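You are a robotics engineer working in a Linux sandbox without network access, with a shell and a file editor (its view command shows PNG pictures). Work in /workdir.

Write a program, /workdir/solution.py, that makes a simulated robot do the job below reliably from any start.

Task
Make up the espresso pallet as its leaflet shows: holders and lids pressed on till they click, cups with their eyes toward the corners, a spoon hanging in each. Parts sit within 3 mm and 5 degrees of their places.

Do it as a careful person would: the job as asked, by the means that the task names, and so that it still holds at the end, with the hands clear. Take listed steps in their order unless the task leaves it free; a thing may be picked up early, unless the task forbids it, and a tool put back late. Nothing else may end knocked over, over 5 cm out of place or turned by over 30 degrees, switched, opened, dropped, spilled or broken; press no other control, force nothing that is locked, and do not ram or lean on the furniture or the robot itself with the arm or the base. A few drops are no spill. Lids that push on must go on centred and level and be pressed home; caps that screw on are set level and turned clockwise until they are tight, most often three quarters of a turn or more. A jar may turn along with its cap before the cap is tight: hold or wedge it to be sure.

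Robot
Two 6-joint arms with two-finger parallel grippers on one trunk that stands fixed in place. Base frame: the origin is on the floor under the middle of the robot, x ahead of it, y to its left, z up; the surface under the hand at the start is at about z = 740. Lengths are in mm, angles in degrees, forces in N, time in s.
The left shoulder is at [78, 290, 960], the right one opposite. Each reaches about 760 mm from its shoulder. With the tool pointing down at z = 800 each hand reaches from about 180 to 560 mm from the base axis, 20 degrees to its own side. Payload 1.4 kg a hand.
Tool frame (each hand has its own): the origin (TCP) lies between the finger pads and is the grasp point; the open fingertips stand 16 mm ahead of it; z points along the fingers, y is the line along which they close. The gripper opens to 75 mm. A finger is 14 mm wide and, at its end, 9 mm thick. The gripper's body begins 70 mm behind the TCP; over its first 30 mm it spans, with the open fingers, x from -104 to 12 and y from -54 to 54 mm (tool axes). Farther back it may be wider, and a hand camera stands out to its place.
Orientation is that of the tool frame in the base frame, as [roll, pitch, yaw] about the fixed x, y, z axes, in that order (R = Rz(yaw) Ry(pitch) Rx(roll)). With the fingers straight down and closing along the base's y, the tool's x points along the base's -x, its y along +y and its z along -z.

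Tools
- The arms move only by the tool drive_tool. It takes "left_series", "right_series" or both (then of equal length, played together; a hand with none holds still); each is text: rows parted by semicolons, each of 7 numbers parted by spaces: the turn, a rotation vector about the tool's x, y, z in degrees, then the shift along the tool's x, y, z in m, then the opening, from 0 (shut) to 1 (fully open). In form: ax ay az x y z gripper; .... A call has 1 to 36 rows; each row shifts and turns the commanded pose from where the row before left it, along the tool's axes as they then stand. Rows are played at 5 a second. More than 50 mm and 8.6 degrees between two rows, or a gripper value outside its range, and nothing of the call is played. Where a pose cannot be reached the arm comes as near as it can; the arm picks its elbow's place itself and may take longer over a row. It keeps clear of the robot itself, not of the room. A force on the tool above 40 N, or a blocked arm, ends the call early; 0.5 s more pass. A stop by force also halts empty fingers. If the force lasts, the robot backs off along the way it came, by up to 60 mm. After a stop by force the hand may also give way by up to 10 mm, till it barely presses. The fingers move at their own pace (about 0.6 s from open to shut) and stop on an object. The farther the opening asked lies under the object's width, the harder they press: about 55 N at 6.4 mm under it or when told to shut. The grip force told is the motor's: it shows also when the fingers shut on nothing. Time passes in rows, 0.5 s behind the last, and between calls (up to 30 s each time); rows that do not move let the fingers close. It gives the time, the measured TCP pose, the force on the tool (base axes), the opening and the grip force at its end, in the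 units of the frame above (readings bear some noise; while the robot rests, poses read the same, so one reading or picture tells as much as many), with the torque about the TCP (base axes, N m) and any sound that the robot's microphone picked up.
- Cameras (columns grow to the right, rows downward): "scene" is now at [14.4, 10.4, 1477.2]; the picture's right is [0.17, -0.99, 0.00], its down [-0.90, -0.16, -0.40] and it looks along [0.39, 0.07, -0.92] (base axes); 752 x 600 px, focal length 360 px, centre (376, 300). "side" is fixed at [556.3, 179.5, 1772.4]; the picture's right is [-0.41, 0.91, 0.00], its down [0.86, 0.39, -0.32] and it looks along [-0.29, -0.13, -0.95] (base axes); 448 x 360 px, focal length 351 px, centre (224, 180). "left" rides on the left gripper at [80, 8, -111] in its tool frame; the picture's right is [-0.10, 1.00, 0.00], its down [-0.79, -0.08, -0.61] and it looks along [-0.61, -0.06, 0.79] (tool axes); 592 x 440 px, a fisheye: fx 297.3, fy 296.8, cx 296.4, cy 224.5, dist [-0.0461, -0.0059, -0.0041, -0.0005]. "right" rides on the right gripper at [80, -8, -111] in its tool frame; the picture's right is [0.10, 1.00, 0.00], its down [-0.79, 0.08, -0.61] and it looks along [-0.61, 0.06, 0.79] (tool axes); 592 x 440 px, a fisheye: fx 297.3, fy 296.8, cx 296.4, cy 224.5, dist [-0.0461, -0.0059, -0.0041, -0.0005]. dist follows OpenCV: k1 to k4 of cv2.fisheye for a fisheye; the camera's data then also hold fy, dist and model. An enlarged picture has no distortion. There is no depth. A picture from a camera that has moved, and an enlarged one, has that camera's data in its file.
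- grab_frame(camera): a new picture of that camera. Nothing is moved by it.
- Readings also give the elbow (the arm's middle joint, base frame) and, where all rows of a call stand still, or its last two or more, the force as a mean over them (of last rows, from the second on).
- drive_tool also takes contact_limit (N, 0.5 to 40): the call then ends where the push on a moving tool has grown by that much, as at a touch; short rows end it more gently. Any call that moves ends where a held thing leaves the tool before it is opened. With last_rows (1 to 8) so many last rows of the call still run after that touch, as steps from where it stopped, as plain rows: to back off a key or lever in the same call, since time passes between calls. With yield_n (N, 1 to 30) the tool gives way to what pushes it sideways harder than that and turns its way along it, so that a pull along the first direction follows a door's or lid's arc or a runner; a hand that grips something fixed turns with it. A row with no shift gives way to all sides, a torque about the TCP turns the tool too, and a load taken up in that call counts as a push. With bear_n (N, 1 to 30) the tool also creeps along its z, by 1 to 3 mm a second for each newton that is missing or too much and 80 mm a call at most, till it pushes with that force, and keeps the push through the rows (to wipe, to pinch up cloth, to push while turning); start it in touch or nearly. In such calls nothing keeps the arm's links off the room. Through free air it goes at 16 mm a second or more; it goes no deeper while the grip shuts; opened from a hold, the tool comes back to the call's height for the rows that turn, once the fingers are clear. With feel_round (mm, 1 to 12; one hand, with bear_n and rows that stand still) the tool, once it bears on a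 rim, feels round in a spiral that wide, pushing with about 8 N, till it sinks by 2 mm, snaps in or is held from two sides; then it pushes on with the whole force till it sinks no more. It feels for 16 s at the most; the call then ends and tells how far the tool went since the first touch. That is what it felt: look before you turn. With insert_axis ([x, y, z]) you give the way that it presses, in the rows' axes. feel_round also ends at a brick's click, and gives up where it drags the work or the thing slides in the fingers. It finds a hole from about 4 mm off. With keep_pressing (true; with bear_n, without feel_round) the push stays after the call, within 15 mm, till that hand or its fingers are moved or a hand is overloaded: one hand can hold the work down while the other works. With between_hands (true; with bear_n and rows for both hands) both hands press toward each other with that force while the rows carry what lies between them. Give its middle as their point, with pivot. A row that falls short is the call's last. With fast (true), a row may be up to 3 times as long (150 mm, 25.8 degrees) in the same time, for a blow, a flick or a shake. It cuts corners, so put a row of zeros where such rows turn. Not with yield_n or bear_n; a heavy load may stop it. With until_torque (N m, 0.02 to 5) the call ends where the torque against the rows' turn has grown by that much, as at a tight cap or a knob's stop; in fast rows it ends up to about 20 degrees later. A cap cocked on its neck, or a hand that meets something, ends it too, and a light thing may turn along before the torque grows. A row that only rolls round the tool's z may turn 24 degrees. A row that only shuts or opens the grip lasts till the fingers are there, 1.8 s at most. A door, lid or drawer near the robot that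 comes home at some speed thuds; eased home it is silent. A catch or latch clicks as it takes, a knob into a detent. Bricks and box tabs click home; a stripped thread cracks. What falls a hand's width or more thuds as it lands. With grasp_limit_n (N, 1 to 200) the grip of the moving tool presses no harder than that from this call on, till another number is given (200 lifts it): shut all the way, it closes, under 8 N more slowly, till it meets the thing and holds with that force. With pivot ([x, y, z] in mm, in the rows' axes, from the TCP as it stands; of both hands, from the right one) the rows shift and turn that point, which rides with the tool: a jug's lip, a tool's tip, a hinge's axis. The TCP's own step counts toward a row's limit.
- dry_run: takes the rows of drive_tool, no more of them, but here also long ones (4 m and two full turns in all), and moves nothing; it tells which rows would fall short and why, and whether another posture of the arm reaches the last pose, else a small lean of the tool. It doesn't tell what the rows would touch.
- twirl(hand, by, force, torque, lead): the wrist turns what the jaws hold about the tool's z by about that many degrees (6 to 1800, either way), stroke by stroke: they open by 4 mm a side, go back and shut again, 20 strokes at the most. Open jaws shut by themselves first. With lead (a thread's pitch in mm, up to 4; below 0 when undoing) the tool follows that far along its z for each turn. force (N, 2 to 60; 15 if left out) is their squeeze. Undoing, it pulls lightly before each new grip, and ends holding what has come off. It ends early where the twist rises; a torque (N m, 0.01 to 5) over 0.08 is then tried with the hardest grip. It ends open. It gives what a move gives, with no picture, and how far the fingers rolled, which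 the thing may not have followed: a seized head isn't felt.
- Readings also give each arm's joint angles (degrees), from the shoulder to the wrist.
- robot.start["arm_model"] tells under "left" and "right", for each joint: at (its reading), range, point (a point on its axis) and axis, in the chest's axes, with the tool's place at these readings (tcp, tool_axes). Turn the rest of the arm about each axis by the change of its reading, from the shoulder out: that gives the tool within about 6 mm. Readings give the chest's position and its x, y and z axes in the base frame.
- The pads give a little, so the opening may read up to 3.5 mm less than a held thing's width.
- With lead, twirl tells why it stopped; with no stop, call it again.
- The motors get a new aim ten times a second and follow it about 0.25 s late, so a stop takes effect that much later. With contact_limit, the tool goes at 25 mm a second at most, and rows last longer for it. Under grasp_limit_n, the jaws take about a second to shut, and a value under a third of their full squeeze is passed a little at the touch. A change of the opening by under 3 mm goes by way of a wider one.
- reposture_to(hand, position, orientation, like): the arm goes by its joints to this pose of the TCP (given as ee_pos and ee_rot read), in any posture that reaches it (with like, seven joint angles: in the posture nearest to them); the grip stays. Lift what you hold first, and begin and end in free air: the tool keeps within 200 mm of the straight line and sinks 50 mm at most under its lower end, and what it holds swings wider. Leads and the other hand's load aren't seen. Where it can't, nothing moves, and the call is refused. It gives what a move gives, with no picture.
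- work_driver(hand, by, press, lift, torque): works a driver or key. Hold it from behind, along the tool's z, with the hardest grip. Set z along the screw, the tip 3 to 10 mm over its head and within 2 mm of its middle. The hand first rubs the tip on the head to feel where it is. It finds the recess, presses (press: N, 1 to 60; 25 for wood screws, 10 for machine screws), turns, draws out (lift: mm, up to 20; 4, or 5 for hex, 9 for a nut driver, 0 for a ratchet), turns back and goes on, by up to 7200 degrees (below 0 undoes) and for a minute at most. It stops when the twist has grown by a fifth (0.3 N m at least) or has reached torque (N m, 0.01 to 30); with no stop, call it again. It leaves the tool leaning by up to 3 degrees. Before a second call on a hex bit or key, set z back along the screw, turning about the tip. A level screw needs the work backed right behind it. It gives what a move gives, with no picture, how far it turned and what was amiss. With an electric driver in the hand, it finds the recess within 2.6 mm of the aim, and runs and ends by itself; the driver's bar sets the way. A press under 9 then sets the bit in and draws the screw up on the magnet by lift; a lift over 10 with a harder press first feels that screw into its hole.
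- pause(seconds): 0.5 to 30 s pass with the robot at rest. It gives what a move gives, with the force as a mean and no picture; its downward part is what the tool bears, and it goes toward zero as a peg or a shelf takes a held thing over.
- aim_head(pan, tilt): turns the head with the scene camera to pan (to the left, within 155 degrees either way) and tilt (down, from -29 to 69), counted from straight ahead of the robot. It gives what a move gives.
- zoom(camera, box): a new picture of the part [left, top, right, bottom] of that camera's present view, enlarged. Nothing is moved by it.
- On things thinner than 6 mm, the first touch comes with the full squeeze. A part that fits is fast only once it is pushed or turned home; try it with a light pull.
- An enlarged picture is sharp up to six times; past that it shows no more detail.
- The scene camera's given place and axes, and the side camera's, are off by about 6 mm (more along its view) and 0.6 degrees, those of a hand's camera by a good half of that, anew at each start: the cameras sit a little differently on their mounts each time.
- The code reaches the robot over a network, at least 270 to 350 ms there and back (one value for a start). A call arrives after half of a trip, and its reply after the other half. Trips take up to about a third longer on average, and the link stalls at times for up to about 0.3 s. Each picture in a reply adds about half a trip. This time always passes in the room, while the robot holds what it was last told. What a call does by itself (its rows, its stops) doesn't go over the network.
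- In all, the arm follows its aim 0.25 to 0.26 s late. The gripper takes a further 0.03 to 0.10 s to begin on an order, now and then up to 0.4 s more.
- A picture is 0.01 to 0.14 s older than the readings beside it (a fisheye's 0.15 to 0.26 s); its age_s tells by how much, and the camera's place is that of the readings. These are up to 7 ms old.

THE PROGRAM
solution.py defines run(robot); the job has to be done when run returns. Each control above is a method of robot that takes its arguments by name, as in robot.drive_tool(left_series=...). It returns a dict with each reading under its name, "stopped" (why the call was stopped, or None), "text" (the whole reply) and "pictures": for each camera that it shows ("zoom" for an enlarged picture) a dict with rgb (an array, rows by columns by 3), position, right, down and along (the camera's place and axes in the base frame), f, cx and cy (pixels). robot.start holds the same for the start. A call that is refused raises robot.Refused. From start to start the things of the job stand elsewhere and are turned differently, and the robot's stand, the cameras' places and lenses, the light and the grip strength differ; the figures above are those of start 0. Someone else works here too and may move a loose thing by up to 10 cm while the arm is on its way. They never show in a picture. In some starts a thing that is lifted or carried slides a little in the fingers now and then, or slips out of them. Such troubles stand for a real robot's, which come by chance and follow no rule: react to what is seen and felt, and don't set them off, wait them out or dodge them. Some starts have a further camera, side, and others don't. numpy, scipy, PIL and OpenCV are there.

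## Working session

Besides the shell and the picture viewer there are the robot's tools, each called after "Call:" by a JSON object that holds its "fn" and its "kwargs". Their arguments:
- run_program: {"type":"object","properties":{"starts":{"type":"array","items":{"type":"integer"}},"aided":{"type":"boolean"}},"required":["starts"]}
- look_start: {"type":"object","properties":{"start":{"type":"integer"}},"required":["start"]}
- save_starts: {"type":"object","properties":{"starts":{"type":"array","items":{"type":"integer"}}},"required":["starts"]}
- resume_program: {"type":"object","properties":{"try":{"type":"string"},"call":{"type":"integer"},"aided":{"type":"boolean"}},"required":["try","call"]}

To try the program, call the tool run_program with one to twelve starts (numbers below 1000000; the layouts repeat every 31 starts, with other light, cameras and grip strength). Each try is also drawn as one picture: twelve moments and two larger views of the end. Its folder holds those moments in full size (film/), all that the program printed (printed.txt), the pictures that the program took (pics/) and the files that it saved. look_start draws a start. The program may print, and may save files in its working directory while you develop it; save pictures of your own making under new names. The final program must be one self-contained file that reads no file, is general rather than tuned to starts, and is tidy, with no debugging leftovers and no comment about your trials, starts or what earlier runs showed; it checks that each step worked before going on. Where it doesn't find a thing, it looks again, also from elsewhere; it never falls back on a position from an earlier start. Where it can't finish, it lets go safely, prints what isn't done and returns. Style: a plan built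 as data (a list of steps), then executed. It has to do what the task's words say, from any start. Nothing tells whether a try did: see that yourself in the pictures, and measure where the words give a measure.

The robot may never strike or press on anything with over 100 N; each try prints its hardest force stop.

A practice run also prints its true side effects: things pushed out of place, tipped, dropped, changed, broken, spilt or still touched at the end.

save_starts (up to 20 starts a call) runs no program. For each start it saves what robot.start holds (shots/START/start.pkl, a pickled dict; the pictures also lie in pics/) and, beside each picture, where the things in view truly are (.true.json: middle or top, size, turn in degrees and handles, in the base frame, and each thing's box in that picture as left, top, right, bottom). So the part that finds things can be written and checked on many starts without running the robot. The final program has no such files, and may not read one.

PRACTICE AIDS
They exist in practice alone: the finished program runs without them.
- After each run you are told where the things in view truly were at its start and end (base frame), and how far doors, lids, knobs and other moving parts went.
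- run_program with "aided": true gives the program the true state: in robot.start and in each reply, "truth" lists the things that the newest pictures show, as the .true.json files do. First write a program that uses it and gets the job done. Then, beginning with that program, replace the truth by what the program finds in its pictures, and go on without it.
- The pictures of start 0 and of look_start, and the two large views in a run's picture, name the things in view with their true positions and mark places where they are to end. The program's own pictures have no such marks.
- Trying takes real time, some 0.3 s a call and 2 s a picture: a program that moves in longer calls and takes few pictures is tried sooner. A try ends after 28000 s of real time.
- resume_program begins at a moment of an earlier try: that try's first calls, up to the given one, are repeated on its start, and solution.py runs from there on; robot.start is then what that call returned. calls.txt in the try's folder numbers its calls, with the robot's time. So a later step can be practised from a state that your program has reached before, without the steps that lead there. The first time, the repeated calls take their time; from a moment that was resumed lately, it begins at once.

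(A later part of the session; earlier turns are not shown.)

```bash
cd /workdir; cat src/d_arm.py src/f_bench.py
```

```text
# ---------------------------------------------------------------- the arms

SIDES = {'left': 1, 'right': -1}
SHOULDER = np.array([60.0, 300.0, 960.0])
UPPER_ARM, FOREARM, BEND, WRIST = 264.0, 252.24, 13.76, 74.0
WRIST_TO_TCP = np.array([44.2, 0.0, 166.3])
JOINT_RANGES = np.array([[-148, 173], [-88, 118], [BEND + 9, 175], [-88, 88], [2, 178], [-118, 118]])
STIFFNESS = np.array([320, 320, 320, 10, 10, 10])           # of the joints, in N m to the radian
ERROR_SIZES = np.array([1.5, 1.5, 1.5, 3, 3, 3, 12, 10, 4, 0.4, 0.4, 0.4])
VIEW_NOISE = np.array([1.2, 1.2, 1.2, 0.3, 0.3, 0.3])
DOWN = np.diag([-1.0, 1.0, -1.0, 1.0])
CAMERA_AT = np.array([80.0, 0.0, -111.0])
FULL_OPENING = 75.0
TIP = 17.5                          # how far the fingers reach beyond the TCP
FINGER = [(16, -4.5, 6.5, 2.6), (2, -16.2, 7.3, 4.4), (-15, -27.2, 8.7, 6.8),
          (-40, -44, 9.5, 16.6), (-72, -80, 11, 24)]            # z, least x, most x, thickness
PALM = Solid(box((-104, 12), (-58, 58), (-105, -68)))


def finger_pieces(side):
    rings = [box((x0, x1), (-0.4 * side, (t - 0.4) * side), (z,)) for z, x0, x1, t in FINGER]
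    return [Solid(np.r_[a, b], 'dark' if a[0, 2] > -20 else None, 'finger', 1.5)
            for a, b in zip(rings, rings[1:])]


FINGERS = {side: finger_pieces(side) for side in (1, -1)}
FINGER_SKIN = np.vstack([
    box(np.linspace(-7 if z > 4 else 1.05 * z - 31, 7 + (16 - z) / 18, 3 if z > 4 else 8),
        (0, np.interp(-z, [-16, 15, 72], [8, 9, 22])), (z,))
    for z in (*np.arange(TIP, 0, -3.0), *np.arange(-5, -72, -9.0))])
HAND_SKIN = np.vstack([
    box(np.linspace(-104, 12, 9), np.linspace(-56, 56, 9), (-70, -100)),
    lathe([(45, z) for z in range(-120, -260, -25)], -44, 0, 14),
    CAMERA_AT + box((-20, 0, 20), (-26, -9, 9, 26), (-25, -5, 15)),
    box((25, 45), (-15, 15), (-115, -140))])


def hand_model(opening):
    return [(solid, shift(y=side * opening / 2)) for side in FINGERS for solid in FINGERS[side]] \
        + placed([PALM])


def hand_skin(opening):
    """Points all over the hand, in the tool's frame."""
    finger = FINGER_SKIN + [0, opening / 2, 0]
    return np.vstack([finger, finger * [1, -1, 1], HAND_SKIN])


def hand_pose(point, heading=0.0, pitch=0.0):
    """Fingers down, the camera looking toward `heading`; `pitch` points the fingers ahead."""
    return standing(*point, heading) @ turn(1, -pitch) @ DOWN


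def heading_of(tool):
    return bearing(tool[:3, 1]) - 90


def forward(side, q):
    return (standing(*SHOULDER * [1, side, 1], -side * q[0]) @ shift(x=20) @ turn(1, q[1])
            @ shift(z=UPPER_ARM) @ turn(1, q[2] - BEND) @ shift(z=FOREARM) @ turn(1, q[3] + BEND)
            @ shift(z=WRIST) @ turn(0, side * (90 - q[4])) @ turn(2, -side * q[5])
            @ shift(*WRIST_TO_TCP))


def inverse(side, pose):
    """The joint angles for a pose of the tool; the elbow is straight where it is too far."""
    x, y, z = pose[:3, 3] - pose[:3, :3] @ WRIST_TO_TCP - SHOULDER * [1, side, 1]
    swing = math.atan2(y, x)
    ahead = math.cos(swing) * pose[0, :3] + math.sin(swing) * pose[1, :3]
    aside = math.cos(swing) * pose[1, :3] - math.sin(swing) * pose[0, :3]
    dip = math.atan2(ahead[2], pose[2, 2]) % (2 * math.pi)
    out, up = math.hypot(x, y) - 20 - WRIST * math.sin(dip), z - WRIST * math.cos(dip)
    cosine = (out ** 2 + up ** 2 - UPPER_ARM ** 2 - FOREARM ** 2) / (2 * UPPER_ARM * FOREARM)
    elbow = math.acos(max(-1, min(1, cosine)))
    shoulder = math.atan2(out, up) - math.atan2(FOREARM * math.sin(elbow),
                                                UPPER_ARM + FOREARM * math.cos(elbow))
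    return np.degrees([-side * swing, shoulder, elbow, dip - shoulder - elbow,
                       side * math.asin(max(-1, min(1, aside[2]))),
                       -side * math.atan2(aside[0], aside[1])]) + [0, 0, BEND, -BEND, 90, 0]


def joint_room(q):
    return np.minimum(q - JOINT_RANGES[:, 0], JOINT_RANGES[:, 1] - q).min()


def body_room(side, pose):
    """How far the hand and wrist keep from the board and from the arm's own foot."""
    balls = apply(pose, [(0, 0, 0), (-44, 0, -85), (-44, 0, -154)])
    board = np.hypot(*np.maximum(balls[:, [0, 2]] - BOARD_EDGE, 0).T) - [20, 90, 115]
    foot = balls - SHOULDER * [1, side, 1]
    foot[:, 2] = np.maximum(foot[:, 2], 0)
    return min(board.min(), (norm(foot, axis=1) - [50, 140, 170]).min())


class Arm:
    """One arm. Poses are true ones: the readings are put right by what calibration found."""

    def __init__(self, robot, name, hear):
        self.robot, self.name, self.side, self.hear = robot, name, SIDES[name], hear
        self.shoulder = SHOULDER * [1, self.side, 1]
        self.errors = np.zeros(12)          # joint offsets, shift of the base, turn of the camera
        self.heard = []
        self.take(robot.start)
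        self.aim = self.read
        self.trail = SAME                   # from the reading to the aim, in free air
        self.opening = self.width
        self.lens = Picture(robot.start['pictures'][name])
        self.given_mount = inv(self.read) @ self.lens.pose
        self.mount_shift = np.zeros(3)
        self.views = []                     # pairs of a reading and the camera's true pose
        self.load = None

    def take(self, reply):
        roll, pitch, yaw = reply[self.name + '_ee_rot']
        self.read = standing(*reply[self.name + '_ee_pos'], yaw) @ turn(1, pitch) @ turn(0, roll)
        self.width = reply[self.name + '_grip_width']
        self.push = reply[self.name + '_ft_force'][2]
        self.elbow = np.array(reply[self.name + '_elbow'])
        self.listen(reply)

    def listen(self, reply):
        for sound in re.findall('snap|pop', ' '.join(re.findall('heard: .*', reply.get('text', '')))):
            self.heard.append(sound)
            self.hear(sound, self.pose)

    def corrected(self, read, errors):
        nominal = inverse(self.side, read)
        return (shift(*errors[6:9]) @ forward(self.side, nominal + errors[:6])
                @ inv(forward(self.side, nominal)) @ read)

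    def mount(self, errors):
        """The camera in the tool's frame; it is turned about the fingertips, which it sees."""
        return (shift(z=8) @ from_twist([0, 0, 0, *errors[9:]]) @ shift(z=-8)
                @ shift(*self.mount_shift) @ self.given_mount)

    @property
    def pose(self):
        return self.corrected(self.read, self.errors)

    @property
    def heading(self):
        return heading_of(self.pose)

    def joints(self, pose):
        return inverse(self.side, shift(*-self.errors[6:9]) @ pose) - self.errors[:6]

    def as_read(self, pose):
        guess = forward(self.side, self.joints(pose))
        return guess @ inv(self.corrected(guess, self.errors)) @ pose

    def pose_of(self, q):
        return shift(*self.errors[6:9]) @ forward(self.side, q + self.errors[:6])

    def room(self, pose):
        """Degrees left to the nearest end of a joint; below 0 the pose is out of reach."""
        q = self.joints(pose)
        return min(joint_room(q), q[2] + self.errors[2] - JOINT_RANGES[2, 0])

    def body_room(self, pose):
        return body_room(self.side, forward(self.side, self.joints(pose)))

    def nearest(self, pose):
        """Joint angles well within their ranges that come near the pose."""
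        return np.clip(self.joints(pose), JOINT_RANGES[:, 0] + 4, JOINT_RANGES[:, 1] - 4)

    def swing(self, start, end):
        """Poses on the way that the joints take from one pose to another."""
        a, b = self.nearest(start), self.nearest(end)
        return [self.pose_of(q) for q in np.linspace(a, b, 2 + int(abs(b - a).max() / 4))]

    def reaches(self, pose):
        """Asks the robot whether its own body is in the way of that pose."""
        ahead = hand_pose((400, 200 * self.side, 950))
        aims = [self.as_read(p) for p in self.swing(self.pose, ahead)[::6] + [ahead]
                + self.swing(ahead, pose)[::6] + [pose]]
        rows = self.series(aims, 1000, 180)
        text = self.robot.dry_run(**{self.name + '_series': ';'.join(rows)})['text']
        return not re.search(rf'short: row [\d, ]*\b{len(rows)} ', text)

    def series(self, aims, mm, degrees):
        """The rows that lead through the aims."""
        rows, last = [], self.aim
        for aim in aims:
            whole, start = to_twist(inv(last) @ aim), last
            count = max(1, math.ceil(max(norm(whole[:3]) / mm, norm(whole[3:]) / degrees)))
            for i in range(1, count + 1):
                then = between(start, aim, i / count)
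                step, last = to_twist(inv(last) @ then), then
                numbers = [*step[3:], *step[:3] / 1000, min(1, self.opening / FULL_OPENING)]
                rows.append(' '.join(f'{number:.6f}' for number in numbers))
        return rows

    def drive(self, aims, mm=45.0, degrees=8.0, **options):
        """Plays a motion. Returns why it ended early, or None."""
        rows, start = self.series(aims, mm, degrees), self.aim
        self.aim = aims[-1]
        for i in range(0, len(rows), 36):
            try:
                reply = self.robot.drive_tool(**{self.name + '_series': ';'.join(rows[i:i + 36])}, **options)
            except self.robot.Refused as refusal:
                self.aim = self.read
                raise Trouble(f'a motion was refused: {refusal}') from refusal
            self.take(reply)
            reason = reply['stopped'] or ('out of reach' in reply['text'] and 'out of reach')
            if reason and "row's line" in reason:
                line = (self.aim - start)[:3, 3]
                self.aim = between(start, self.aim, (self.read - start)[:3, 3] @ line / (line @ line))
            elif reason:
                self.aim = self.read
            if reason:
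                return reason
        return None

    def go(self, aims, mm=45.0, degrees=8.0):
        """Goes through free air, comes to rest, and notes how far the soft joints trail."""
        near = norm(to_twist(inv(self.aim) @ aims[-1])) < 45
        reason = self.drive(aims + aims[-1:], mm, degrees)
        if reason:
            raise Trouble(f'the {self.name} arm was stopped: {reason}')
        self.trail = between(self.trail, inv(self.read) @ self.aim, 0.5 if near else 1)

    def follow(self, poses):
        self.go([self.as_read(pose) for pose in poses])
        if norm(to_twist(self.trail)) > 8:
            self.aim, self.trail = self.read, SAME
        self.settle(poses[-1], 5, tries=1)

    def aim_for(self, pose):
        return self.as_read(pose) @ self.trail

    @property
    def lag(self):
        """How much farther from its aim the hand is than in free air."""
        return norm((self.aim - self.read @ self.trail)[:3, 3])

    def bear(self, pose, force, offset):
        """Holds the pose and presses straight down at `offset`: each joint aims past it by what it will give."""
        aim = self.aim_for(pose)
        q = inverse(self.side, aim)
        heights = np.array([(forward(self.side, q + d) @ offset)[2, 3] for d in np.eye(7, 6, -1)])
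        torques = force * (heights[0] - heights[1:]) / 1000 / math.radians(1)
        given = forward(self.side, q + np.degrees(torques / STIFFNESS))
        self.drive([given @ inv(forward(self.side, q)) @ aim] * 2, 8, 2)

    def step_to(self, pose):
        self.go([self.aim_for(pose)], 11, 4)

    def relax(self):
        """Stops pushing on what the hand touches."""
        self.drive([self.aim_for(self.pose)], 6, 2)

    def lift(self, height):
        self.step_to(raised(self.pose, height))

    def settle(self, pose, within, tries=2):
        """Goes to a pose near by, unless it is there."""
        for _ in range(tries):
            miss = to_twist(inv(self.pose) @ pose)
            if max(norm(miss[:3]), norm(miss[3:])) > within:
                self.step_to(pose)

    def wait(self):
        self.take(self.robot.pause(seconds=0.5))

    def grip(self, force, opening=0.0):
        self.opening = opening
        self.drive([self.aim], grasp_limit_n=force)

    def open(self, opening):
        self.opening = opening
        self.drive([self.aim])

    def hiders(self):
        """The hand, as it stands in the camera's way."""
        return moved(hand_model(self.width), self.pose)

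    def limbs(self):
        """The whole arm, roughly, as it stands in the head's way."""
        joints = [self.shoulder, self.elbow, *apply(self.pose, [-WRIST_TO_TCP, (0, 0, -50)])]
        cube = box(*[(-75, 75)] * 3)
        return placed([Solid(np.r_[a + cube, b + cube]) for a, b in zip(joints, joints[1:])])

    def holds(self):
        """Whether the fingers are as far apart as on what they should hold."""
        return self.load is not None and -6 < self.width - self.load.kind.width < 4

    def find_fingers(self, picture):
        """Learns where the camera sits, from the open fingers in its picture."""
        picture.pose = self.mount(self.errors)
        fit = picture.fit(hand_model(self.width), np.eye(4), (4, 4, 4, 0.01, 0.01, 0.01), reach=6)
        picture.pose = self.pose @ inv(fit.pose) @ picture.pose
        return self.mount_shift - fit.pose[:3, 3], fit.score

    def calibrate(self, camera):
        """Takes in one more true pose of the camera, and finds the errors that suit them all."""
        self.views.append((self.read, camera))

        def misses(errors):
            mount = self.mount(errors)
            return np.concatenate([errors / ERROR_SIZES] + [
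                to_twist(inv(self.corrected(read, errors)) @ seen @ inv(mount)) / VIEW_NOISE
                for read, seen in self.views])

        self.errors = least_squares(misses, self.errors, loss='soft_l1', f_scale=2, max_nfev=15).x

    def would_see(self, tool, point):
        """Whether the point would lie well within the camera's view from that pose of the tool."""
        self.lens.pose = tool @ self.given_mount
        return self.lens.shows(self.lens.project(point), 80)

    def look(self, points=None, size=0.0):
        """A picture of the hand's camera: all of it, or enlarged round the points."""
        self.lens.pose = self.pose @ self.mount(self.errors)
        frame = None if points is None else frame_round(self.lens, points, size)
        if frame and frame[2] - frame[0] < 400:
            reply, name = self.robot.zoom(camera=self.name, box=frame), 'zoom'
        else:
            reply, name = self.robot.grab_frame(camera=self.name), self.name
        self.listen(reply)
        picture = Picture(reply['pictures'][name])
        self.read = picture.pose @ inv(self.given_mount)
        picture.pose = self.pose @ self.mount(self.errors)
        return picture


def frame_round(picture, points, size):
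    """The square of the picture that shows the points with `size` mm to spare."""
    points = np.atleast_2d(points)
    pixels = picture.project(points)
    half = np.ptp(pixels, axis=0).max() / 2 + size * picture.scale_at(points.mean(0))
    half = np.clip(half, 50, picture.size.min() / 2)
    middle = np.clip((pixels.min(0) + pixels.max(0)) / 2, half, picture.size - half)
    return [int(value) for value in (*(middle - half), *(middle + half))]


# ---------------------------------------------------------------- what is on the bench

CLICKS = {HOLDER: 1, LID: 2}


def set_down(pose, height, eye=None):
    """The pose, brought to that height: along the line of sight from `eye`, or straight."""
    way = np.array([0, 0, 1.0]) if eye is None else pose[:3, 3] - eye
    return shift(*way * (height - pose[2, 3]) / way[2]) @ pose


class Bench:
    """All that is known of the things on the bench."""

    def __init__(self, robot):
        self.head = Head(robot)
        self.things = [Part(kind) for kind in (PLATE, HOLDER, CUP, LID, LEAFLET, RACK)
                       for _ in range(kind.count)]
        self.plate, rack = self.things[0], self.things[-1]
        self.things += [Part(SPOON, slot, rack) for slot in RACK_SLOTS]
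        self.board = BOARD
        self.clicks = [0] * 4       # how many parts have snapped on at each corner of the plate
        self.table = None           # planes round the space that is known to be over the table

    @property
    def parts(self):
        """The things whose places are known."""
        return [part for part in self.things if not part.root.lost]

    @property
    def loose(self):
        return [part for part in self.parts if part.base is None and part.kind is not LEAFLET]

    def all_of(self, kind):
        return [part for part in self.parts if part.kind is kind]

    def obstacles(self, *but):
        return self.board + bulk_of(part for part in self.things if part not in but)

    def group_of(self, part):
        """The part and all that it carries."""
        return [part] + [member for other in self.things if other.base is part
                         for member in self.group_of(other)]

    def model_of(self, part, pieces):
        """The pieces of that name (see Kind) of the part and of all that it carries in a known way."""
        return [piece for member in self.group_of(part)
                if member is part or not (member.kind is SPOON and member.handled)
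                for piece in moved(getattr(member.kind, pieces), inv(part.pose) @ member.pose)]

    def corner_at(self, pose):
        return min(range(4), key=lambda corner: apart(pose, self.plate.pose @ CORNERS[corner]))

    def hear(self, sound, tool):
        """Counts a snap or a pop at the corner where the tool is."""
        corner, most = self.corner_at(tool), 1 + any(apart(lid.pose, tool) < 50 for lid in self.all_of(LID))
        self.clicks[corner] = np.clip(self.clicks[corner] + (1 if sound == 'snap' else -1), 0, most)

    def is_fast(self, part):
        """Whether the part has snapped on. A lid has only if the holder under it has too."""
        return part.base is not None and self.clicks[self.corner_at(part.pose)] >= CLICKS.get(part.kind, np.inf)

    def level(self):
        """Stands the things on the table again: a tilt or height seen last was the arm's own."""
        for part in self.loose:
            part.pose = levelled(part.pose, part.kind.foot)

    def free_spots(self, part, step):
        """Places within the arms' reach where a lost part could stand."""
        kind = part.kind
        spots = grid(900, step) + [0, 0, kind.foot]
        spots = spots[spots[:, 0] > BOARD_EDGE[0]]
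        if kind.count == 1 and part.offset is not SAME:
            spots = spots[norm(spots[:, :2] - part.pose[:2, 3], axis=1) < 150]
        if kind is PLATE:
            return spots[norm(spots[:, :2], axis=1) < 620]
        spots = spots[norm(spots[:, :2] - self.plate.pose[:2, 3], axis=1) < 560]
        return spots[gaps(spots + [0, 0, 5], bulk_of(self.parts)) > 12]

    def search(self, viewer, hiders=(), least=0.62):
        """Looks for all that is lost, with the head's camera or a hand's; `least` is the score it takes."""
        for kind in (PLATE, HOLDER, CUP, LID, LEAFLET, RACK):
            wanted = [part for part in self.things if part.kind is kind and part.lost]
            if wanted and (kind is PLATE or not self.plate.lost):
                self.search_for(wanted, viewer, list(hiders), least)

    def search_for(self, wanted, viewer, hiders, least):
        """Looks for lost parts of one kind, and takes in what bears a close look."""
        kind = wanted[0].kind
        step, half = max(3.5, kind.radius / 24), min(kind.period / 2, 90)
        spots = self.free_spots(wanted[0], step)
        picture = viewer.look(spots[::50]) if kind in (PLATE, RACK) else viewer.look()
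        yaws = [0] if kind.marks else yaw_of(wanted[0].pose) + np.arange(-half, half, 6.0)
        for guess in candidates(picture, self.model_of(wanted[0], 'rough'), yaws, spots, step):
            if not wanted or (kind is LEAFLET and not self.faces_plate(guess)):
                continue
            close = viewer.look(apply(guess, [0, 0, kind.middle]), kind.radius + 15)
            fit = fit_standing(close, kind, self.model_of(wanted[0], 'body'), guess, 2.5 * step,
                               self.board + bulk_of(self.parts) + hiders)
            if fit.score > least and fit.matched > 35 and apart(fit.pose, guess) < 6 * step:
                eye = close.pose[:3, 3]
                if kind is PLATE and viewer is self.head and self.table is None:
                    self.head.error = raised(self.head.error, kind.foot - fit.pose[2, 3])
                    eye = None
                pose = set_down(fit.pose, kind.foot, eye)
                if kind.count == 1 or self.room_for(kind, pose, self.parts) > -8:
                    wanted.pop().rest(pose, None)

    @staticmethod
    def room_for(kind, pose, others):
        """How far a part at that pose would keep from the others."""
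        return gaps(apply(pose, kind.skin), bulk_of(others)).min()

    def faces_plate(self, leaflet):
        x, y, _ = apply(inv(leaflet), self.plate.pose[:3, 3])
        inside = gaps(np.array([part.middle for part in self.parts]), moved(LEAFLET.bulk, leaflet)) < 0
        return x < -100 and abs(y) < 250 and not inside.any()

    def learn_table(self):
        """The table is taken to go as far as the things stand."""
        feet = [part.pose[:3, 3] for part in self.loose] + list(apply(self.plate.pose, PLATE.skin))
        self.table = ConvexHull(np.vstack([box((x,), (y,), (0, 1000)) for x, y, _ in feet])).equations

    def call_roll(self, viewer, hiders):
        """Marks as lost what should be in view but is not there. Returns whether all was there."""
        picture, before = viewer.look(), len(self.parts)
        for part in self.loose:
            model, hiding = self.model_of(part, 'body'), hiders + self.obstacles(*self.group_of(part))
            whole = len(picture.outline(model, part.pose)[0])
            if (not picture.shows(picture.project(part.middle), 40)
                    or norm(part.middle - picture.pose[:3, 3]) > (1000 if viewer is self.head else 420)
                    or len(picture.outline(model, part.pose, hiding)[0]) < max(30, 0.6 * whole)):
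                continue
            part.lost = not (self.shows(picture, part, model, hiding) or self.shows(
                viewer.look(part.middle, part.kind.radius + 30), part, model, hiding))
        return len(self.parts) == before

    @staticmethod
    def shows(picture, part, model, hiders):
        fit = locate(picture, model, part.pose, shift(*part.middle), 16, (5, 5, 5, 1, 1, 1), hiders)
        return fit.confirms(part.pose)
```

```bash
cd /workdir; cat src/c_parts.py; cat dev/t_ck.py; cat dev/x4.py; cat dev/ed.py; cat dev/t_plan.py
```

```text
# ---------------------------------------------------------------- the parts' shapes
# A part's frame lies in the middle of its underside, x toward its eye or tab. A spoon's
# lies in the middle of its bowl, x across the bowl's flat. The plate's lies on its top.

TABLE = 740.0
PLATE_TOP = TABLE + 27.0
STUD = 43.0                         # from the plate's middle lines
HOLDER_FLOOR = 5.0
LID_SEAT = 67.5                     # a lid's lower edge over the cup's foot
EYE = shift(37.1, 0, 64.1)          # the mouth of the slot, in the cup's frame
HANG = 13.3                         # a hanging bowl's middle over the slot's mouth
SPOON_TIP = 66.9                    # under the bowl's middle
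RACK_SLOTS = [shift(0, y, 62.0 + HANG) for y in (-57, -19, 19, 57)]
HUNG = EYE @ shift(z=HANG)          # a spoon, in the cup's frame
SIGNS = list(itertools.product((1, -1), repeat=2))
CORNERS = [standing(i * STUD, j * STUD, 0, bearing([i, j])) for i, j in SIGNS]     # x toward the corner

HOLDER_RING = placed([Solid(lathe([(28, 0), (28, 11.4)]), 'green', 'holder')])
HOLDER_LINES = placed([Solid(lathe([(22.55, 11.7)]), 'any', 'holder', flat=True),
                       Solid(lathe([(5.4, HOLDER_FLOOR - 0.4)]), 'any', 'holder', 1, flat=True)])
PRONG = Solid(np.r_[box((22.6, 28), (-2.85, 2.85), (11.3,)), box((22.2,), (-2.85, 2.85), (19.8,)),
                    box((24.6, 26.7), (-2.85, 2.85), (24.7,))], 'green', 'holder', 1.5)
PRONGS = [(PRONG, turn(2, 90 * k)) for k in range(4)]

CUP_BODY = placed([
    Solid(lathe([(19.9, 2), (24.05, 51.9)]), 'blue'),
    Solid(lathe([(24.8, 51.9), (25.8, 64.1)]), 'any', step=3),
    Solid(lathe([(24.85, 64.1), (26, 77.7), (25.7, 78)]), 'any', step=3),
    Solid(lathe([(24.25, 78.1)]), 'dark', flat=True)])
EYE_PLAN = np.r_[box((26.5, 41.3), (-7.9, 7.9), (0,)), box((42.3,), (-6.9, 6.9), (0,))]
CUP_EYE = placed([
    Solid(np.r_[box((22,), (-7.9, 7.9), (51.9, 64.1)), EYE_PLAN + [0, 0, 51.9], EYE_PLAN + [0, 0, 64.1]],
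          'any', step=1.2),
    Solid(EYE_PLAN + [0, 0, 64.15], 'any', step=1.2, flat=True),
    Solid(box((34.75, 39.45), (-4.4, 4.4), (64.2,)), 'dark', step=0.8, flat=True)])

LID_BODY = placed([Solid(lathe([(29.45, 0), (29.5, 11), (27.8, 12.9)]), 'blue', 'lid'),
                   Solid(lathe([(26, 11), (26, 14.7)]), 'blue', 'lid')])
LID_TAB = placed([Solid(np.vstack([lathe([(r, 15.9)], x, y * side, 16) for side in (1, -1)
                                   for r, x, y in ((2.4, -1.55, 2.6), (4.6, 16.35, 0.4))]),
                        'pale', step=0.8, flat=True)])

BOWL = Solid(np.vstack([lathe([(math.cos(a), math.sin(a))], count=16)
                        for a in np.linspace(-1.45, 1.45, 19)]) * [2.5, 9.8, 15.1],
             'any', 'spoon', 1.2)
SHANK, SHANK_END = (
    Solid(np.vstack([box((-0.8, 0.8), (-w, w), (z,)) for w, z in profile]), 'any', 'spoon', step)
    for step, profile in ((1.2, ((1.7, -14), (3.1, -50), (3.2, -57), (2.75, -62.4), (1.3, -66))),
                          (0.3, ((1.9, -64), (0.9, -SPOON_TIP)))))

RACK_FRAME = placed([
    Solid(box((-10.3, 10.3), (-76, 76), (50.2, 62)), 'any', step=5),
    Solid(box((-17.9, 17.9), (-81.9, 81.9), (0, 5.5)), 'any', step=5),
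    Solid(box((-31.6, 31.6), (-69.8, 69.8), (-0.5, 4.2)), 'dark', step=5),
    *(Solid(box((-11.6, 11.6), (76.2 * s, 81.9 * s), (5.5, 62)), 'any', step=5) for s in (1, -1))])

PLATE_SHEET = placed([Solid(box((-84.6, 84.6), (-84.6, 84.6), (-0.5, 0)), 'any', step=4)])
STUD_HEAD = Solid(lathe([(5, 0), (5, 3), (3.8, 4)], count=24), 'any', step=1.5)
SCREW_HEAD = Solid(lathe([(3.2, 0), (3, 1.6)], count=16), 'any', step=2)
PLATE_HEADS = [(head, shift(i * at, j * at)) for i, j in SIGNS
               for head, at in ((STUD_HEAD, STUD), (SCREW_HEAD, 72))]


LEAFLET_SHEET = [(Solid(box((0, 2), (-214, 214), (0, 304)), 'light', step=10), turn(1, 30))]
LEAFLET_STAND = placed([Solid(np.r_[box((-8, 170), (-222, 222), (0,)),
                                    box((146, 170), (-222, 222), (268,))])])
BOARD_EDGE = np.array([150.0, 860.0])                       # x and z; the board carries the arms
BOARD = placed([Solid(box((-80, BOARD_EDGE[0] + 6), (-450, 450), (790, BOARD_EDGE[1])))])


@dataclass(eq=False)
class Kind:
    """What parts of one sort have in common."""
    name: str
    body: list                      # the pieces that show where it is
    marks: list                     # the pieces that show how it is turned
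    bulk: list                      # plain shapes round it, to keep clear of
    period: float                   # the turn after which it looks the same
    middle: float                   # the height of its middle
    radius: float                   # of a ball round that middle
    count: int = 4
    foot: float = TABLE             # the height of its frame when it stands on the table
    width: float = 0.0              # across the grip
    tips: float = 0.0               # how far down the fingertips go to grip it
    force: float = 200.0            # the most that the grip may press with, in N
    rough: list = None              # the pieces to search the bench for, if not the body
    lines: list = ()                # more of its edges, for the last touch to a fit

    def __post_init__(self):
        self.rough = self.rough or self.body
        self.whole = self.body + self.marks + list(self.lines)
        self.marks_alone = silent(self.body) + self.marks
        self.skin = np.vstack([apply(at, solid.points[::1 + len(solid.points) // 70])
                               for solid, at in self.bulk])


HOLDER = Kind('holder', HOLDER_RING, PRONGS, placed([Solid(lathe([(28.5, 0), (28.5, 25)], count=20))]),
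              period=90, middle=10, radius=33, width=56, tips=3.7, lines=HOLDER_LINES)
CUP = Kind('cup', CUP_BODY, CUP_EYE,
           placed([Solid(lathe([(20, 0), (26, 60), (26, 78)], count=20)), CUP_EYE[0][0]]),
           period=360, middle=45, radius=50, width=51, tips=57)
LID = Kind('lid', LID_BODY, LID_TAB,
           placed([Solid(lathe([(29.6, 0), (29.6, 11), (26, 14.8), (21, 16)], count=24))]),
           period=360, middle=8, radius=31, width=59, tips=4)
SPOON = Kind('spoon', placed([BOWL, SHANK, SHANK_END]), [], placed([BOWL, SHANK]), period=180, middle=-26,
             radius=43, width=19, tips=-9, force=12, rough=placed([Solid(BOWL.points, 'dark', step=4)]))
RACK = Kind('rack', RACK_FRAME, [], RACK_FRAME, period=180, middle=45, radius=95, count=1,
            rough=RACK_FRAME[:3])
PLATE = Kind('plate', PLATE_SHEET + PLATE_HEADS, [],
             placed([Solid(box(*[np.linspace(-85, 85, 5)] * 2, (-27, -2)))]) + PLATE_HEADS[::2],
             period=90, middle=0, radius=120, count=1, foot=PLATE_TOP, rough=PLATE_SHEET)
LEAFLET = Kind('leaflet', LEAFLET_SHEET, [], LEAFLET_STAND, period=360, middle=130, radius=300, count=1)


class Part:
    """A thing on the bench. It moves with its `base`, a part or an arm, if it has one."""

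    def __init__(self, kind, offset=SAME, base=None):
        self.kind, self.offset, self.base = kind, offset, base
        self.seat = offset              # where it was meant to sit on its base, or stood at first
        self.lost = base is None        # its place is not known
        self.handled = False            # a hand has moved it
        self.marks_seen = False         # its last sighting showed how it is turned
        self.wanted = False             # it is where it belongs

    def rest(self, pose, base):
        self.base, self.lost = base, False
        self.offset = pose if base is None else inv(base.pose) @ pose

    @property
    def pose(self):
        return self.offset if self.base is None else self.base.pose @ self.offset

    @pose.setter
    def pose(self, pose):
        self.rest(pose, self.base)

    @property
    def root(self):
        return self.base.root if isinstance(self.base, Part) else self

    @property
    def middle(self):
        return apply(self.pose, [0, 0, self.kind.middle])


def moved(model, pose):
    return [(solid, pose @ at) for solid, at in model]


def bulk_of(parts):
    return [piece for part in parts for piece in moved(part.kind.bulk, part.pose)]


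def gaps(points, solids, enough=30.0):
    """How far each point is from the nearest of the solids, up to `enough`."""
    least = np.full(len(points), enough)
    middles, radii = balls_round(solids)
    nears = cdist(middles, points) < radii[:, None] + enough
    for i in np.flatnonzero(nears.any(1)):
        (solid, at), near = solids[i], nears[i]
        least[near] = np.minimum(least[near], solid.distance((points[near] - at[:3, 3]) @ at[:3, :3]))
    return least


exec(open('/workdir/dev/lib.py').read())
import os; os.makedirs('/tmp/mock',exist_ok=True); os.chdir('/tmp/mock')
exec(open('/workdir/dev/hooks.py').read())
def ck(run,c):
    J=load(f'/workdir/runs/{run}/ck{c}.pkl',None)
    for a in J.arms: a.reaches=lambda t:True
    J.bench.level(); return J
T0=time.time()
_fin2=Job.finish
def _fin3(s):
    log('>>>> JOB DONE',[f for f in s.faults.values() if f],round(time.time()-T0),[(t['name'][-5:],t['yaw'],t['tilt']) for t in TRUTH[0]])
    _fin2(s)
Job.finish=_fin3
import re
def sub(f,a,b,n=1):
    p='/workdir/'+(f if '/' in f else 'src/'+f+('' if f.endswith('.py') else '.py')); s=open(p).read()
    assert s.count(a)>=1, (f,a[:60])
    assert n!=1 or s.count(a)==1,(f,'many',a[:60])
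    open(p,'w').write(s.replace(a,b))
def cut(f,start,end,new):
    p='/workdir/'+(f if '/' in f else 'src/'+f+('' if f.endswith('.py') else '.py')); s=open(p).read()
    i=s.index(start); j=s.index(end,i+1) if end else len(s)
    open(p,'w').write(s[:i]+new+s[j:])
exec(open('/workdir/dev/lib.py').read())
def hp(g): return f"{wrap(heading_of(g)):.0f}/{math.degrees(-math.asin(g[2,0])):.0f}"
def az(p,v): return bearing(apply(inv(p.pose if p.kind is CUP else p.base.pose),apply(v,CAMERA_AT))-[37,0,0])
for n in map(int,sys.argv[1:]):
    F=Mosaic(n); J=Job(F); B=J.bench; Pn=J.planner; L=pickle.load(open(f'/workdir/mosaic/{n}.pkl','rb'))
    t=[t for t in truth(n) if 'plate' in t['name']][0]['centre']; d=shift(*(np.array(t[:2])-L[0][1][:2,3]))
    for nm,p in L:
        if nm!='spoon': next(q for q in B.things if q.lost and q.kind.name==nm).rest(d@p,None)
    B.learn_table(); B.plate.seat=B.plate.pose
    for a in J.arms: a.read=hand_pose((260,470*a.side,1000),20*a.side); a.reaches=lambda t:True
    t0=time.process_time(); plan=make_plan(B,Pn); out=f'{n}'; last=None
    for k,st in enumerate(plan[:26]):
        kind=st.kind
        if kind is PLATE:
            mo=Pn.plate_shift()
            if mo is not None:
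                m=Pn.best_shove([p for p in B.parts if p.base is B.plate],mo); out+=f' SLIDE {mo[:2,3].round()} {m and (m.arm.name,hp(m.grasp),round(m.cost))}'; B.plate.pose=mo@B.plate.pose
            continue
        if kind is not last and k<19: out+=f' {time.process_time()-t0:.0f}s\n  {kind.name if k<18 else "check"}:'; t0=time.process_time(); last=kind
        if k>=18:
            p=J.part_at(kind,st.corner)
            if p is None: out+=' MISSING'; continue
            if kind is CUP: m=Pn.best_shove([J.part_at(LID,st.corner)],SAME); out+=f' [tw {m and round(m.cost)}'
            else:
                m=Pn.next_move([p],*J.place_for(st)); out+=f' re {m.arm.name[0]}{hp(inv(p.base.pose)@m.tools()[1])}/{m.drop}({m.cost:.0f})' if m else ' re NONE'
                for ax in (0,1):
                    m=Pn.best_straddle(p,ax); out+=f' S{m.arm.name[0]}{hp(m.grasp)}({m.cost:.0f})' if m else ' SNONE'
                out+=' az '+','.join(f'{a.name[0]}{az(p,v):.0f}/{hp(v).split("/")[1]}' for a,v in itertools.islice(Pn.lookouts(J.arms,p),2))+']'
            continue
        for _ in range(3):
            if J.part_at(kind,st.corner): J.part_at(kind,st.corner).wanted=True; out+=';'; break
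            base,off=J.place_for(st); m=J.choose(Pn.next_move,[p for p in B.all_of(kind) if not p.wanted],base,off)
            if not m: out+=' NONE'; break
            a=m.arm; out+=f' {a.name[0]}{hp(m.grasp)}'+(f'/{m.drop}' if m.drop>2 else '')+(f'H{wrap(heading_of(m.tools()[1])-yaw_of(m.base.pose)):.0f}{m.base.kind.name[0]}' if kind is SPOON else '')+f'({m.cost:.0f})'
            try:
                a.opening=a.width=opening_for(kind); T=raised(m.part.pose@m.grasp,HOVER); v=next(Pn.lookouts([a],m.part,heading_of(T)),None)
                if v is None: out+='!V'
                else: Pn.way(a,v[1]); a.read=v[1]
                Pn.way(a,T); a.read=raised(m.part.pose@m.grasp,LIFTS[kind]); m.part.rest(raised(m.part.pose,LIFTS[kind]),a); a.load=m.part; a.opening=a.width=kind.width
                T=raised(m.goal,LIFTS[kind])@m.grasp; Pn.way(a,T); a.read=T; J.hands.check_room(m)
            except Trouble as e: out+='!'+str(e)[:12]
            a.load=None; m.part.rest(m.goal,m.base)
            if m.base and next(Pn.lookouts(J.arms,m.part),None) is None: out+='!v'
    print(out,f'{time.process_time()-t0:.0f}s',flush=True)
```

```bash
cd /workdir; ls runs/024_start13/ | head -80; ls runs/024_start13/ck* | wc -l; cat dev/hooks.py | head -120
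```

```text
calls.txt
ck1022.pkl
ck1026.pkl
ck1030.pkl
ck1034.pkl
ck1038.pkl
ck1041.pkl
ck1100.pkl
ck1103.pkl
ck1161.pkl
ck1165.pkl
ck1169.pkl
ck1173.pkl
ck1177.pkl
ck118.pkl
ck1180.pkl
ck1269.pkl
ck1272.pkl
ck153.pkl
ck179.pkl
ck208.pkl
ck236.pkl
ck275.pkl
ck301.pkl
ck338.pkl
ck376.pkl
ck413.pkl
ck458.pkl
ck47.pkl
ck589.pkl
ck708.pkl
ck768.pkl
ck80.pkl
ck831.pkl
ck859.pkl
ck863.pkl
ck867.pkl
ck871.pkl
ck874.pkl
ck960.pkl
ck963.pkl
film
film.png
log.txt
pics
printed.txt
seen.pkl
solution.py
40
# ---- development hooks
import pickle,time,os,traceback,builtins
np.set_printoptions(precision=1,suppress=True,linewidth=250)
TMAX=2900; LOGF=open('log.txt','w'); CALL=[0]; LAST={}; TRUTH=[[]]
def log(*a): builtins.print(f"[{CALL[0]}]",*[re.sub(r'\[ +','[',re.sub(r' +',' ',str(x))) for x in a],file=LOGF,flush=True)
def print(*a): log('!!',*a); builtins.print(f'[{CALL[0]}]',*[str(x)[:170] for x in a])
class Spy:
    def __init__(s,r): s.r=r; s.start=r.start; s.Refused=r.Refused
    def __getattr__(s,n):
        f=getattr(s.r,n)
        def g(**k):
            if LAST.get('t',0)>TMAX or time.process_time()>1100: raise RuntimeError('dev limit')
            r=f(**k); CALL[0]+=1
            if 't' in r: LAST.update(r)
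            if 'truth' in r and r.get('pictures'): TRUTH[0]=r['truth']
            odd=[l[:130] for l in r['text'].split('\n') if not re.match(r'(t|left_\w+( \w+)?|right_\w+( \w+)?|chest \w+|head pan, tilt):|\w+ joints allow|stopped in',l)]
            opts={a:b for a,b in k.items() if 'series' not in a}
            h='left' if 'left_series' in k else 'right'
            if n=='drive_tool' and (odd or opts or r['stopped'] or abs(r[h+'_ft_force'][2])>6):
                log('  drive',opts or '','F',r[h+'_ft_force'],'z',r[h+'_ee_pos'][2],'w',r[h+'_grip_width'],re.sub(r'\(\w+ hand\): ','',(r['stopped'] or '')[11:160]).split('changed by as much')[0],odd or '')
            elif 'heard' in r['text']: log('  heard',n,re.findall('heard.*',r['text']))
            if n=='dry_run': log('  dry',r['text'][:90])
            return r
        return g
FITS=[]
_fit=Picture.fit
def _f(s,model,guess,*a,**k):
    f=_fit(s,model,guess,*a,**k); FITS.append(f); return f
Picture.fit=_f
def rel(a,b):
    t=to_twist(b@inv(a)); t[:3]=b[:3,3]-a[:3,3]; return t
def wrap_method(cls,name,fmt,nf=3):
    f=getattr(cls,name)
    def g(s,*a,**k):
        n=len(FITS); pre=fmt(s,a,k,None,True); r='EXC'
        try: r=f(s,*a,**k)
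        finally:
            t=fmt(s,a,k,r,pre)
            if t: log(name,t,' '.join(f'{x.score:.2f}/{x.matched}' for x in FITS[n:][-nf:]) if nf else '')
        return r
    setattr(cls,name,g)
SEEN=[]
def _snap(s,arm,name,pre,post):
    SEEN.append((CALL[0],arm.name,name,arm.pose,arm.width,arm.mount(arm.errors),pre,post.copy(),[(p.kind.name,p.pose.copy()) for p in s.bench.parts],TRUTH[0]))
def _sight(s,a,k,r,pre):
    if pre is True: return a[1].pose.copy()
    _snap(s,a[0],a[1].kind.name,pre,a[1].pose)
    return f'{a[1].kind.name} {r} {a[1].pose[:3,3]} y{yaw_of(a[1].pose):.1f} t{tilt_of(a[1].pose):.1f} d{rel(pre,a[1].pose)[[0,1,2,5]]}'
wrap_method(Eyes,'refit',_sight)
def _load(s,a,k,r,pre):
    L=a[0].load
    if pre is True: return L.pose.copy(),L.offset.copy()
    _snap(s,a[0],'load '+L.kind.name,pre[0],L.pose)
    d=rel(pre[1],L.offset)
    return f'{L.kind.name} {r or ""} w{a[0].width} t{tilt_of(L.pose):.1f} d{d}'+(' SLID' if norm(d[:3])>2.5 or norm(d[3:])>3.5 else '')
wrap_method(Eyes,'sight_load',_load,4)
wrap_method(Hands,'calibrate',lambda s,a,k,r,pre: 0 if pre is True else f'{len(a[0].views)} e {a[0].errors} m {a[0].mount_shift}',0)
wrap_method(Arm,'settle',lambda s,a,k,r,pre: CALL[0] if pre is True else norm(rel(a[0],s.pose)[:3])>(a[1] if len(a)>1 else 1) and f'n{CALL[0]-pre} miss {rel(a[0],s.pose)}',0)
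def _foot(m): return shift(z=-SPOON_TIP) if m.part.kind is SPOON else SAME
wrap_method(Hands,'lower',lambda s,a,k,r,pre: 0 if pre is True else f'{to_twist(inv(a[0].goal@_foot(a[0]))@a[0].part.pose@_foot(a[0]))}',0)
wrap_method(Hands,'seat',lambda s,a,k,r,pre: CALL[0] if pre is True else f'{a[0].part.kind.name} {r} n{CALL[0]-pre}',0)
wrap_method(Eyes,'stays',lambda s,a,k,r,pre: 0 if pre is True else f'{a[1].kind.name} {r}',1)
wrap_method(Hands,'line_up',lambda s,a,k,r,pre: CALL[0] if pre is True else f'n{CALL[0]-pre} {a[1]} {to_twist(inv(a[0].goal@_foot(a[0]))@a[0].part.pose@_foot(a[0]))}',0)
def hp(g): return f"h{wrap(heading_of(g)):.0f} p{math.degrees(-math.asin(g[2,0])):.0f}"
wrap_method(Job,'choose',lambda s,a,k,r,pre: 0 if pre is True else (f'==== {a[0].__name__[5:]} {r.arm.name} {r.part.kind.name} {r.part.pose[:2,3]} {hp(r.grasp)} -> {r.goal[:3,3]} H{wrap(heading_of(r.tools()[1])-yaw_of(r.base.pose if r.base else SAME)):.0f} base {r.base and r.base.kind.name} drop {r.drop} cost {r.cost:.1f} t{LAST.get("t")} cpu{time.process_time():.0f}' if r and r!='EXC' else '==== None'),0)
wrap_method(Hands,'shove',lambda s,a,k,r,pre: 0 if pre is True else f'{to_twist(a[1])[5]:.1f} clicks {s.bench.clicks}',0)
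_bear=Arm.bear
def _b(s,pose,force,offset):
    _bear(s,pose,force,offset); log('bear',force,'F',LAST[s.name+'_ft_force'],'off',rel(pose,s.pose))
Arm.bear=_b
wrap_method(Eyes,'strays',lambda s,a,k,r,pre: 0 if pre is True else f'{r:.1f}' if r!='EXC' else r,1)
wrap_method(Bench,'call_roll',lambda s,a,k,r,pre: 0 if pre is True else r is not True and f'{type(a[0]).__name__} lost {[(p.kind.name,p.pose[:2,3].round()) for p in s.things if p.lost]}')
wrap_method(Bench,'search_for',lambda s,a,k,r,pre: list(a[0]) if pre is True else f'{type(a[1]).__name__} {pre[0].kind.name} {[(p.pose[:2,3].round(),round(yaw_of(p.pose))) if not p.lost else None for p in pre]}'.replace('array',''),0)
def tru(p): return [(t['centre'],t['yaw'],t['tilt']) for t in TRUTH[0] if t['name'].endswith(p.kind.name) and norm(np.array(t['centre'][:2])-p.pose[:2,3])<40]
def _insp(s,a,k,r,pre):
    if pre is True: return 0
    p=a[0]; v=apply(inv(p.pose if p.kind is CUP or not p.base else p.base.pose@EYE),min(s.arms,key=lambda x:apart(x.pose,p.pose)).lens.pose[:3,3])
    return f'>>>> {p.kind.name} {r or ""} {to_twist(inv(p.seat)@p.offset)} az{bearing(v):.0f} {"" if p.marks_seen or p.kind is not CUP else "NOMARKS"} c{s.bench.clicks[s.bench.corner_at(p.pose)]} truth {tru(p)} {[t["yaw"] for t in TRUTH[0] if "plate" in t["name"]]}'
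wrap_method(Job,'survey',_insp,1)
wrap_method(Job,'inspect',lambda s,a,k,r,pre: 0 if pre is True else r and r!='is not in place' and f'>>>> FAULT {a[0]} {r}',0)
wrap_method(Hands,'straighten',lambda s,a,k,r,pre: (CALL[0],lean_of(a[0].part,a[0].base.pose),tru(a[0].part)) if pre is True else f'>>>> ax{a[1]} n{CALL[0]-pre[0]} from {pre[1]} {pre[2]} to {lean_of(a[0].part,a[0].base.pose)} {tru(a[0].part)} cup {tru(a[0].base)}',0)
wrap_method(Eyes,'sight_spoon',lambda s,a,k,r,pre: 0 if pre is True else a[0].opening<28 and f'{r} lean {lean_of(a[1],a[1].base.pose)} tool {apply(inv(a[1].base.pose@HUNG),apply(a[0].pose,[0,0,TIP]))} w {a[0].width} {LAST.get(a[0].name+"_gripper_force")} truth {tru(a[1])} {tru(a[1].base)}',0)
def dump(): pickle.dump(SEEN,open('seen.pkl','wb'))
KINDS={k.name:k for k in (HOLDER,CUP,LID,SPOON,RACK,PLATE,LEAFLET)}
class _P(pickle.Pickler):
    def persistent_id(s,o):
        if isinstance(o,Kind): return ('kind',o.name)
        if isinstance(o,Spy): return ('robot',0)
        if isinstance(o,type) and globals().get(o.__name__) is o: return ('class',o.__name__)
def save(J):
    with open(f'ck{CALL[0]}.pkl','wb') as f:
        for x in [a.lens for a in J.arms]+[J.bench.head.lens]: x.image=x.image[:2,:2]; x.grains={}; x.blanked=False
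        _P(f).dump(J)
def load(path,robot):
    class U(pickle.Unpickler):
        def persistent_load(s,p): return KINDS[p[1]] if p[0]=='kind' else robot if p[0]=='robot' else globals()[p[1]]
    CALL[0]=int(re.findall(r'ck(\d+)',path)[0])
    return U(open(path,'rb')).load()
_carry=Job.carry_out; _plan=make_plan; _run=run; _Job=Job; _finish=Job.finish
def _c(s,step):
    save(s); log('#### checkpoint',s.index,step); r=_carry(s,step); s.index+=1; return r
Job.carry_out=_c
def make_plan(bench,planner):
    J=JOB[0]
    if not hasattr(J,'plan'): J.plan=_plan(bench,planner); J.index=0
    return J.plan[J.index:]
JOB=[]
def _fin(s):
    _finish(s); s.bench.head.look(s.bench.plate.middle+[0,0,50],130); log('END t',LAST.get('t'),'cpu',time.process_time())
Job.finish=_fin
def _init(s,robot,_i=Job.__init__):
    JOB.append(s)
    if CK: s.__dict__.update(load(CK,robot).__dict__); s.prepare=None; del s.prepare; Job.prepare=lambda s:None
    else: _i(s,robot)
Job.__init__=_init
def run(robot):
    try: _run(Spy(robot))
    except Exception: print(traceback.format_exc()[-160:]); log(traceback.format_exc()[-900:])
    dump()
CK=os.path.exists('/workdir/dev/CK') and open('/workdir/dev/CK').read().strip()
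```

```bash
cd /workdir; cat src/a_geom.py | head -113; cat dev/lib.py | head -60
```

```text
"""Makes up the espresso pallet: holders, cups, lids and spoons, in the leaflet's order.

Parts are found by fitting their outlines to the pictures. Every grasp and every placing is
aimed with the hand's own camera from close by, and is checked before the next step begins.
Lengths are in mm, angles in degrees, poses are 4 x 4 matrices in the base frame.
"""
import contextlib
import functools
import itertools
import math
import re
from dataclasses import dataclass, field

import cv2
import numpy as np
from scipy.optimize import least_squares
from scipy.spatial import ConvexHull
from scipy.spatial.distance import cdist

cv2.setNumThreads(1)
inv = np.linalg.inv
norm = np.linalg.norm
SAME = np.eye(4)


class Trouble(Exception):
    """A step did not work as it should."""


# ---------------------------------------------------------------- poses

def shift(x=0.0, y=0.0, z=0.0):
    pose = SAME.copy()
    pose[:3, 3] = x, y, z
    return pose


def turn(axis, degrees):
    """A turn about the x (0), y (1) or z (2) axis."""
    c, s = math.cos(math.radians(degrees)), math.sin(math.radians(degrees))
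    i, j = (axis + 1) % 3, (axis + 2) % 3
    pose = SAME.copy()
    pose[i, i], pose[i, j], pose[j, i], pose[j, j] = c, -s, s, c
    return pose


def standing(x, y, z, yaw=0.0):
    return shift(x, y, z) @ turn(2, yaw)


def from_twist(twist):
    """The pose made of a shift and a rotation vector."""
    pose = shift(*twist[:3])
    pose[:3, :3] = cv2.Rodrigues(np.radians(np.array(twist[3:6], float)))[0]
    return pose


def to_twist(pose):
    r = pose[:3, :3]
    sines = np.array([r[2, 1] - r[1, 2], r[0, 2] - r[2, 0], r[1, 0] - r[0, 1]]) / 2
    angle = math.atan2(norm(sines), (np.trace(r) - 1) / 2)
    vector = cv2.Rodrigues(r.copy())[0].ravel() if angle > 3 else sines / np.sinc(angle / math.pi)
    return np.r_[pose[:3, 3], np.degrees(vector)]


def between(a, b, share):
    pose = a @ from_twist(to_twist(inv(a) @ b) * share)
    pose[:3, 3] = a[:3, 3] + share * (b[:3, 3] - a[:3, 3])
    return pose


def apply(pose, points):
    return np.asarray(points, float) @ pose[:3, :3].T + pose[:3, 3]


def unit(vectors):
    return vectors / (norm(vectors, axis=-1, keepdims=True) + 1e-12)


def square_to(direction):
    """Two axes at right angles to the direction and to each other."""
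    return np.linalg.svd(direction[None])[2][1:]


def wrap(angle, period=360.0):
    return (angle + period / 2) % period - period / 2


def bearing(vector):
    return math.degrees(math.atan2(vector[1], vector[0]))


def yaw_of(pose):
    return bearing(pose[:3, 0])


def tilt_of(pose):
    return math.degrees(math.acos(np.clip(pose[2, 2], -1, 1)))


def apart(a, b):
    """The level distance between two poses."""
    return norm(a[:2, 3] - b[:2, 3])


def raised(pose, height):
    return shift(z=height) @ pose


def levelled(pose, height):
    return standing(*pose[:2, 3], height, yaw_of(pose))


import sys,pickle,glob,json,time; sys.path.insert(0,'/workdir/dev')
from mont import mont
for _f in sorted(glob.glob('/workdir/src/[a-z]_*.py')): exec(compile(open(_f).read(),_f,'exec'))
np.set_printoptions(precision=2,suppress=True,linewidth=170)
def draw(P,model,pose,hiders=(),up=1,im=None,col=(255,0,0),rad=14):
    if im is None: im=cv2.resize(P.image.clip(0,255).astype(np.uint8),None,fx=up,fy=up,interpolation=cv2.INTER_CUBIC)
    pts=P.outline(model,pose,hiders)[0]
    for q in P.project(apply(pose,pts)): cv2.circle(im,tuple(int(round(((v+.5)*up-.5)*16)) for v in q),rad,col,-1,cv2.LINE_AA,4)
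    return im
def crop(P,im,X,size,up=1,out=440,flip=True):
    c=(P.project(np.array(X,float))+.5)*up; w=size*P.scale_at(np.array(X,float))*up/2
    M=np.array([[out/2/w,0,out/2-c[0]*out/2/w],[0,out/2/w,out/2-c[1]*out/2/w]]); im=cv2.warpAffine(im,M,(out,out),flags=cv2.INTER_LINEAR)
    return im[::-1,::-1] if flip else im
class Fake:
    def __init__(s,n): s.start=pickle.load(open(f'/workdir/shots/{n}/start.pkl','rb'))
def truth(n):
    seen={}
    for f in glob.glob(f'/workdir/shots/{n}/pics/*.true.json'):
        for t in json.load(open(f))['things']: seen[(t['name'],tuple(t['centre']))]=t
    return list(seen.values())
def loadpic(f):
    p=json.load(open(f.replace('.png','.json'))); p['rgb']=cv2.imread(f)[...,::-1].copy(); return Picture(p)
class Mosaic:
    def __init__(s,n):
        s.start=pickle.load(open(f'/workdir/shots/{n}/start.pkl','rb')); s.S=json.load(open(f'/workdir/mosaic/{n}.json')); s.M=cv2.imread(f'/workdir/mosaic/{n}.jpg')[...,::-1].copy(); s.im=cv2.imread(f'/workdir/mosaic/{n}_scene.png')[...,::-1].copy(); s.calls=0
    def grab_frame(s,camera): s.calls+=1; return {'pictures':{'scene':dict(s.S,rgb=s.im)}}
    def zoom(s,camera,box):
        s.calls+=1; l,t,r,b=box; k=min(752/(r-l),600/(b-t)); cx=376+k*(s.S['cx']-(l+r)/2); cy=300+k*(s.S['cy']-(t+b)/2); q=k/6
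        A=np.array([[q,0,cx-.5-q*(6*s.S['cx']-.5)],[0,q,cy-.5-q*(6*s.S['cy']-.5)]])
        M=s.M if q>0.7 else cv2.GaussianBlur(s.M,(0,0),0.35/q)
        return {'pictures':{'zoom':dict(s.S,f=s.S['f']*k,cx=cx,cy=cy,rgb=cv2.warpAffine(M,A,(752,600)))}}
```

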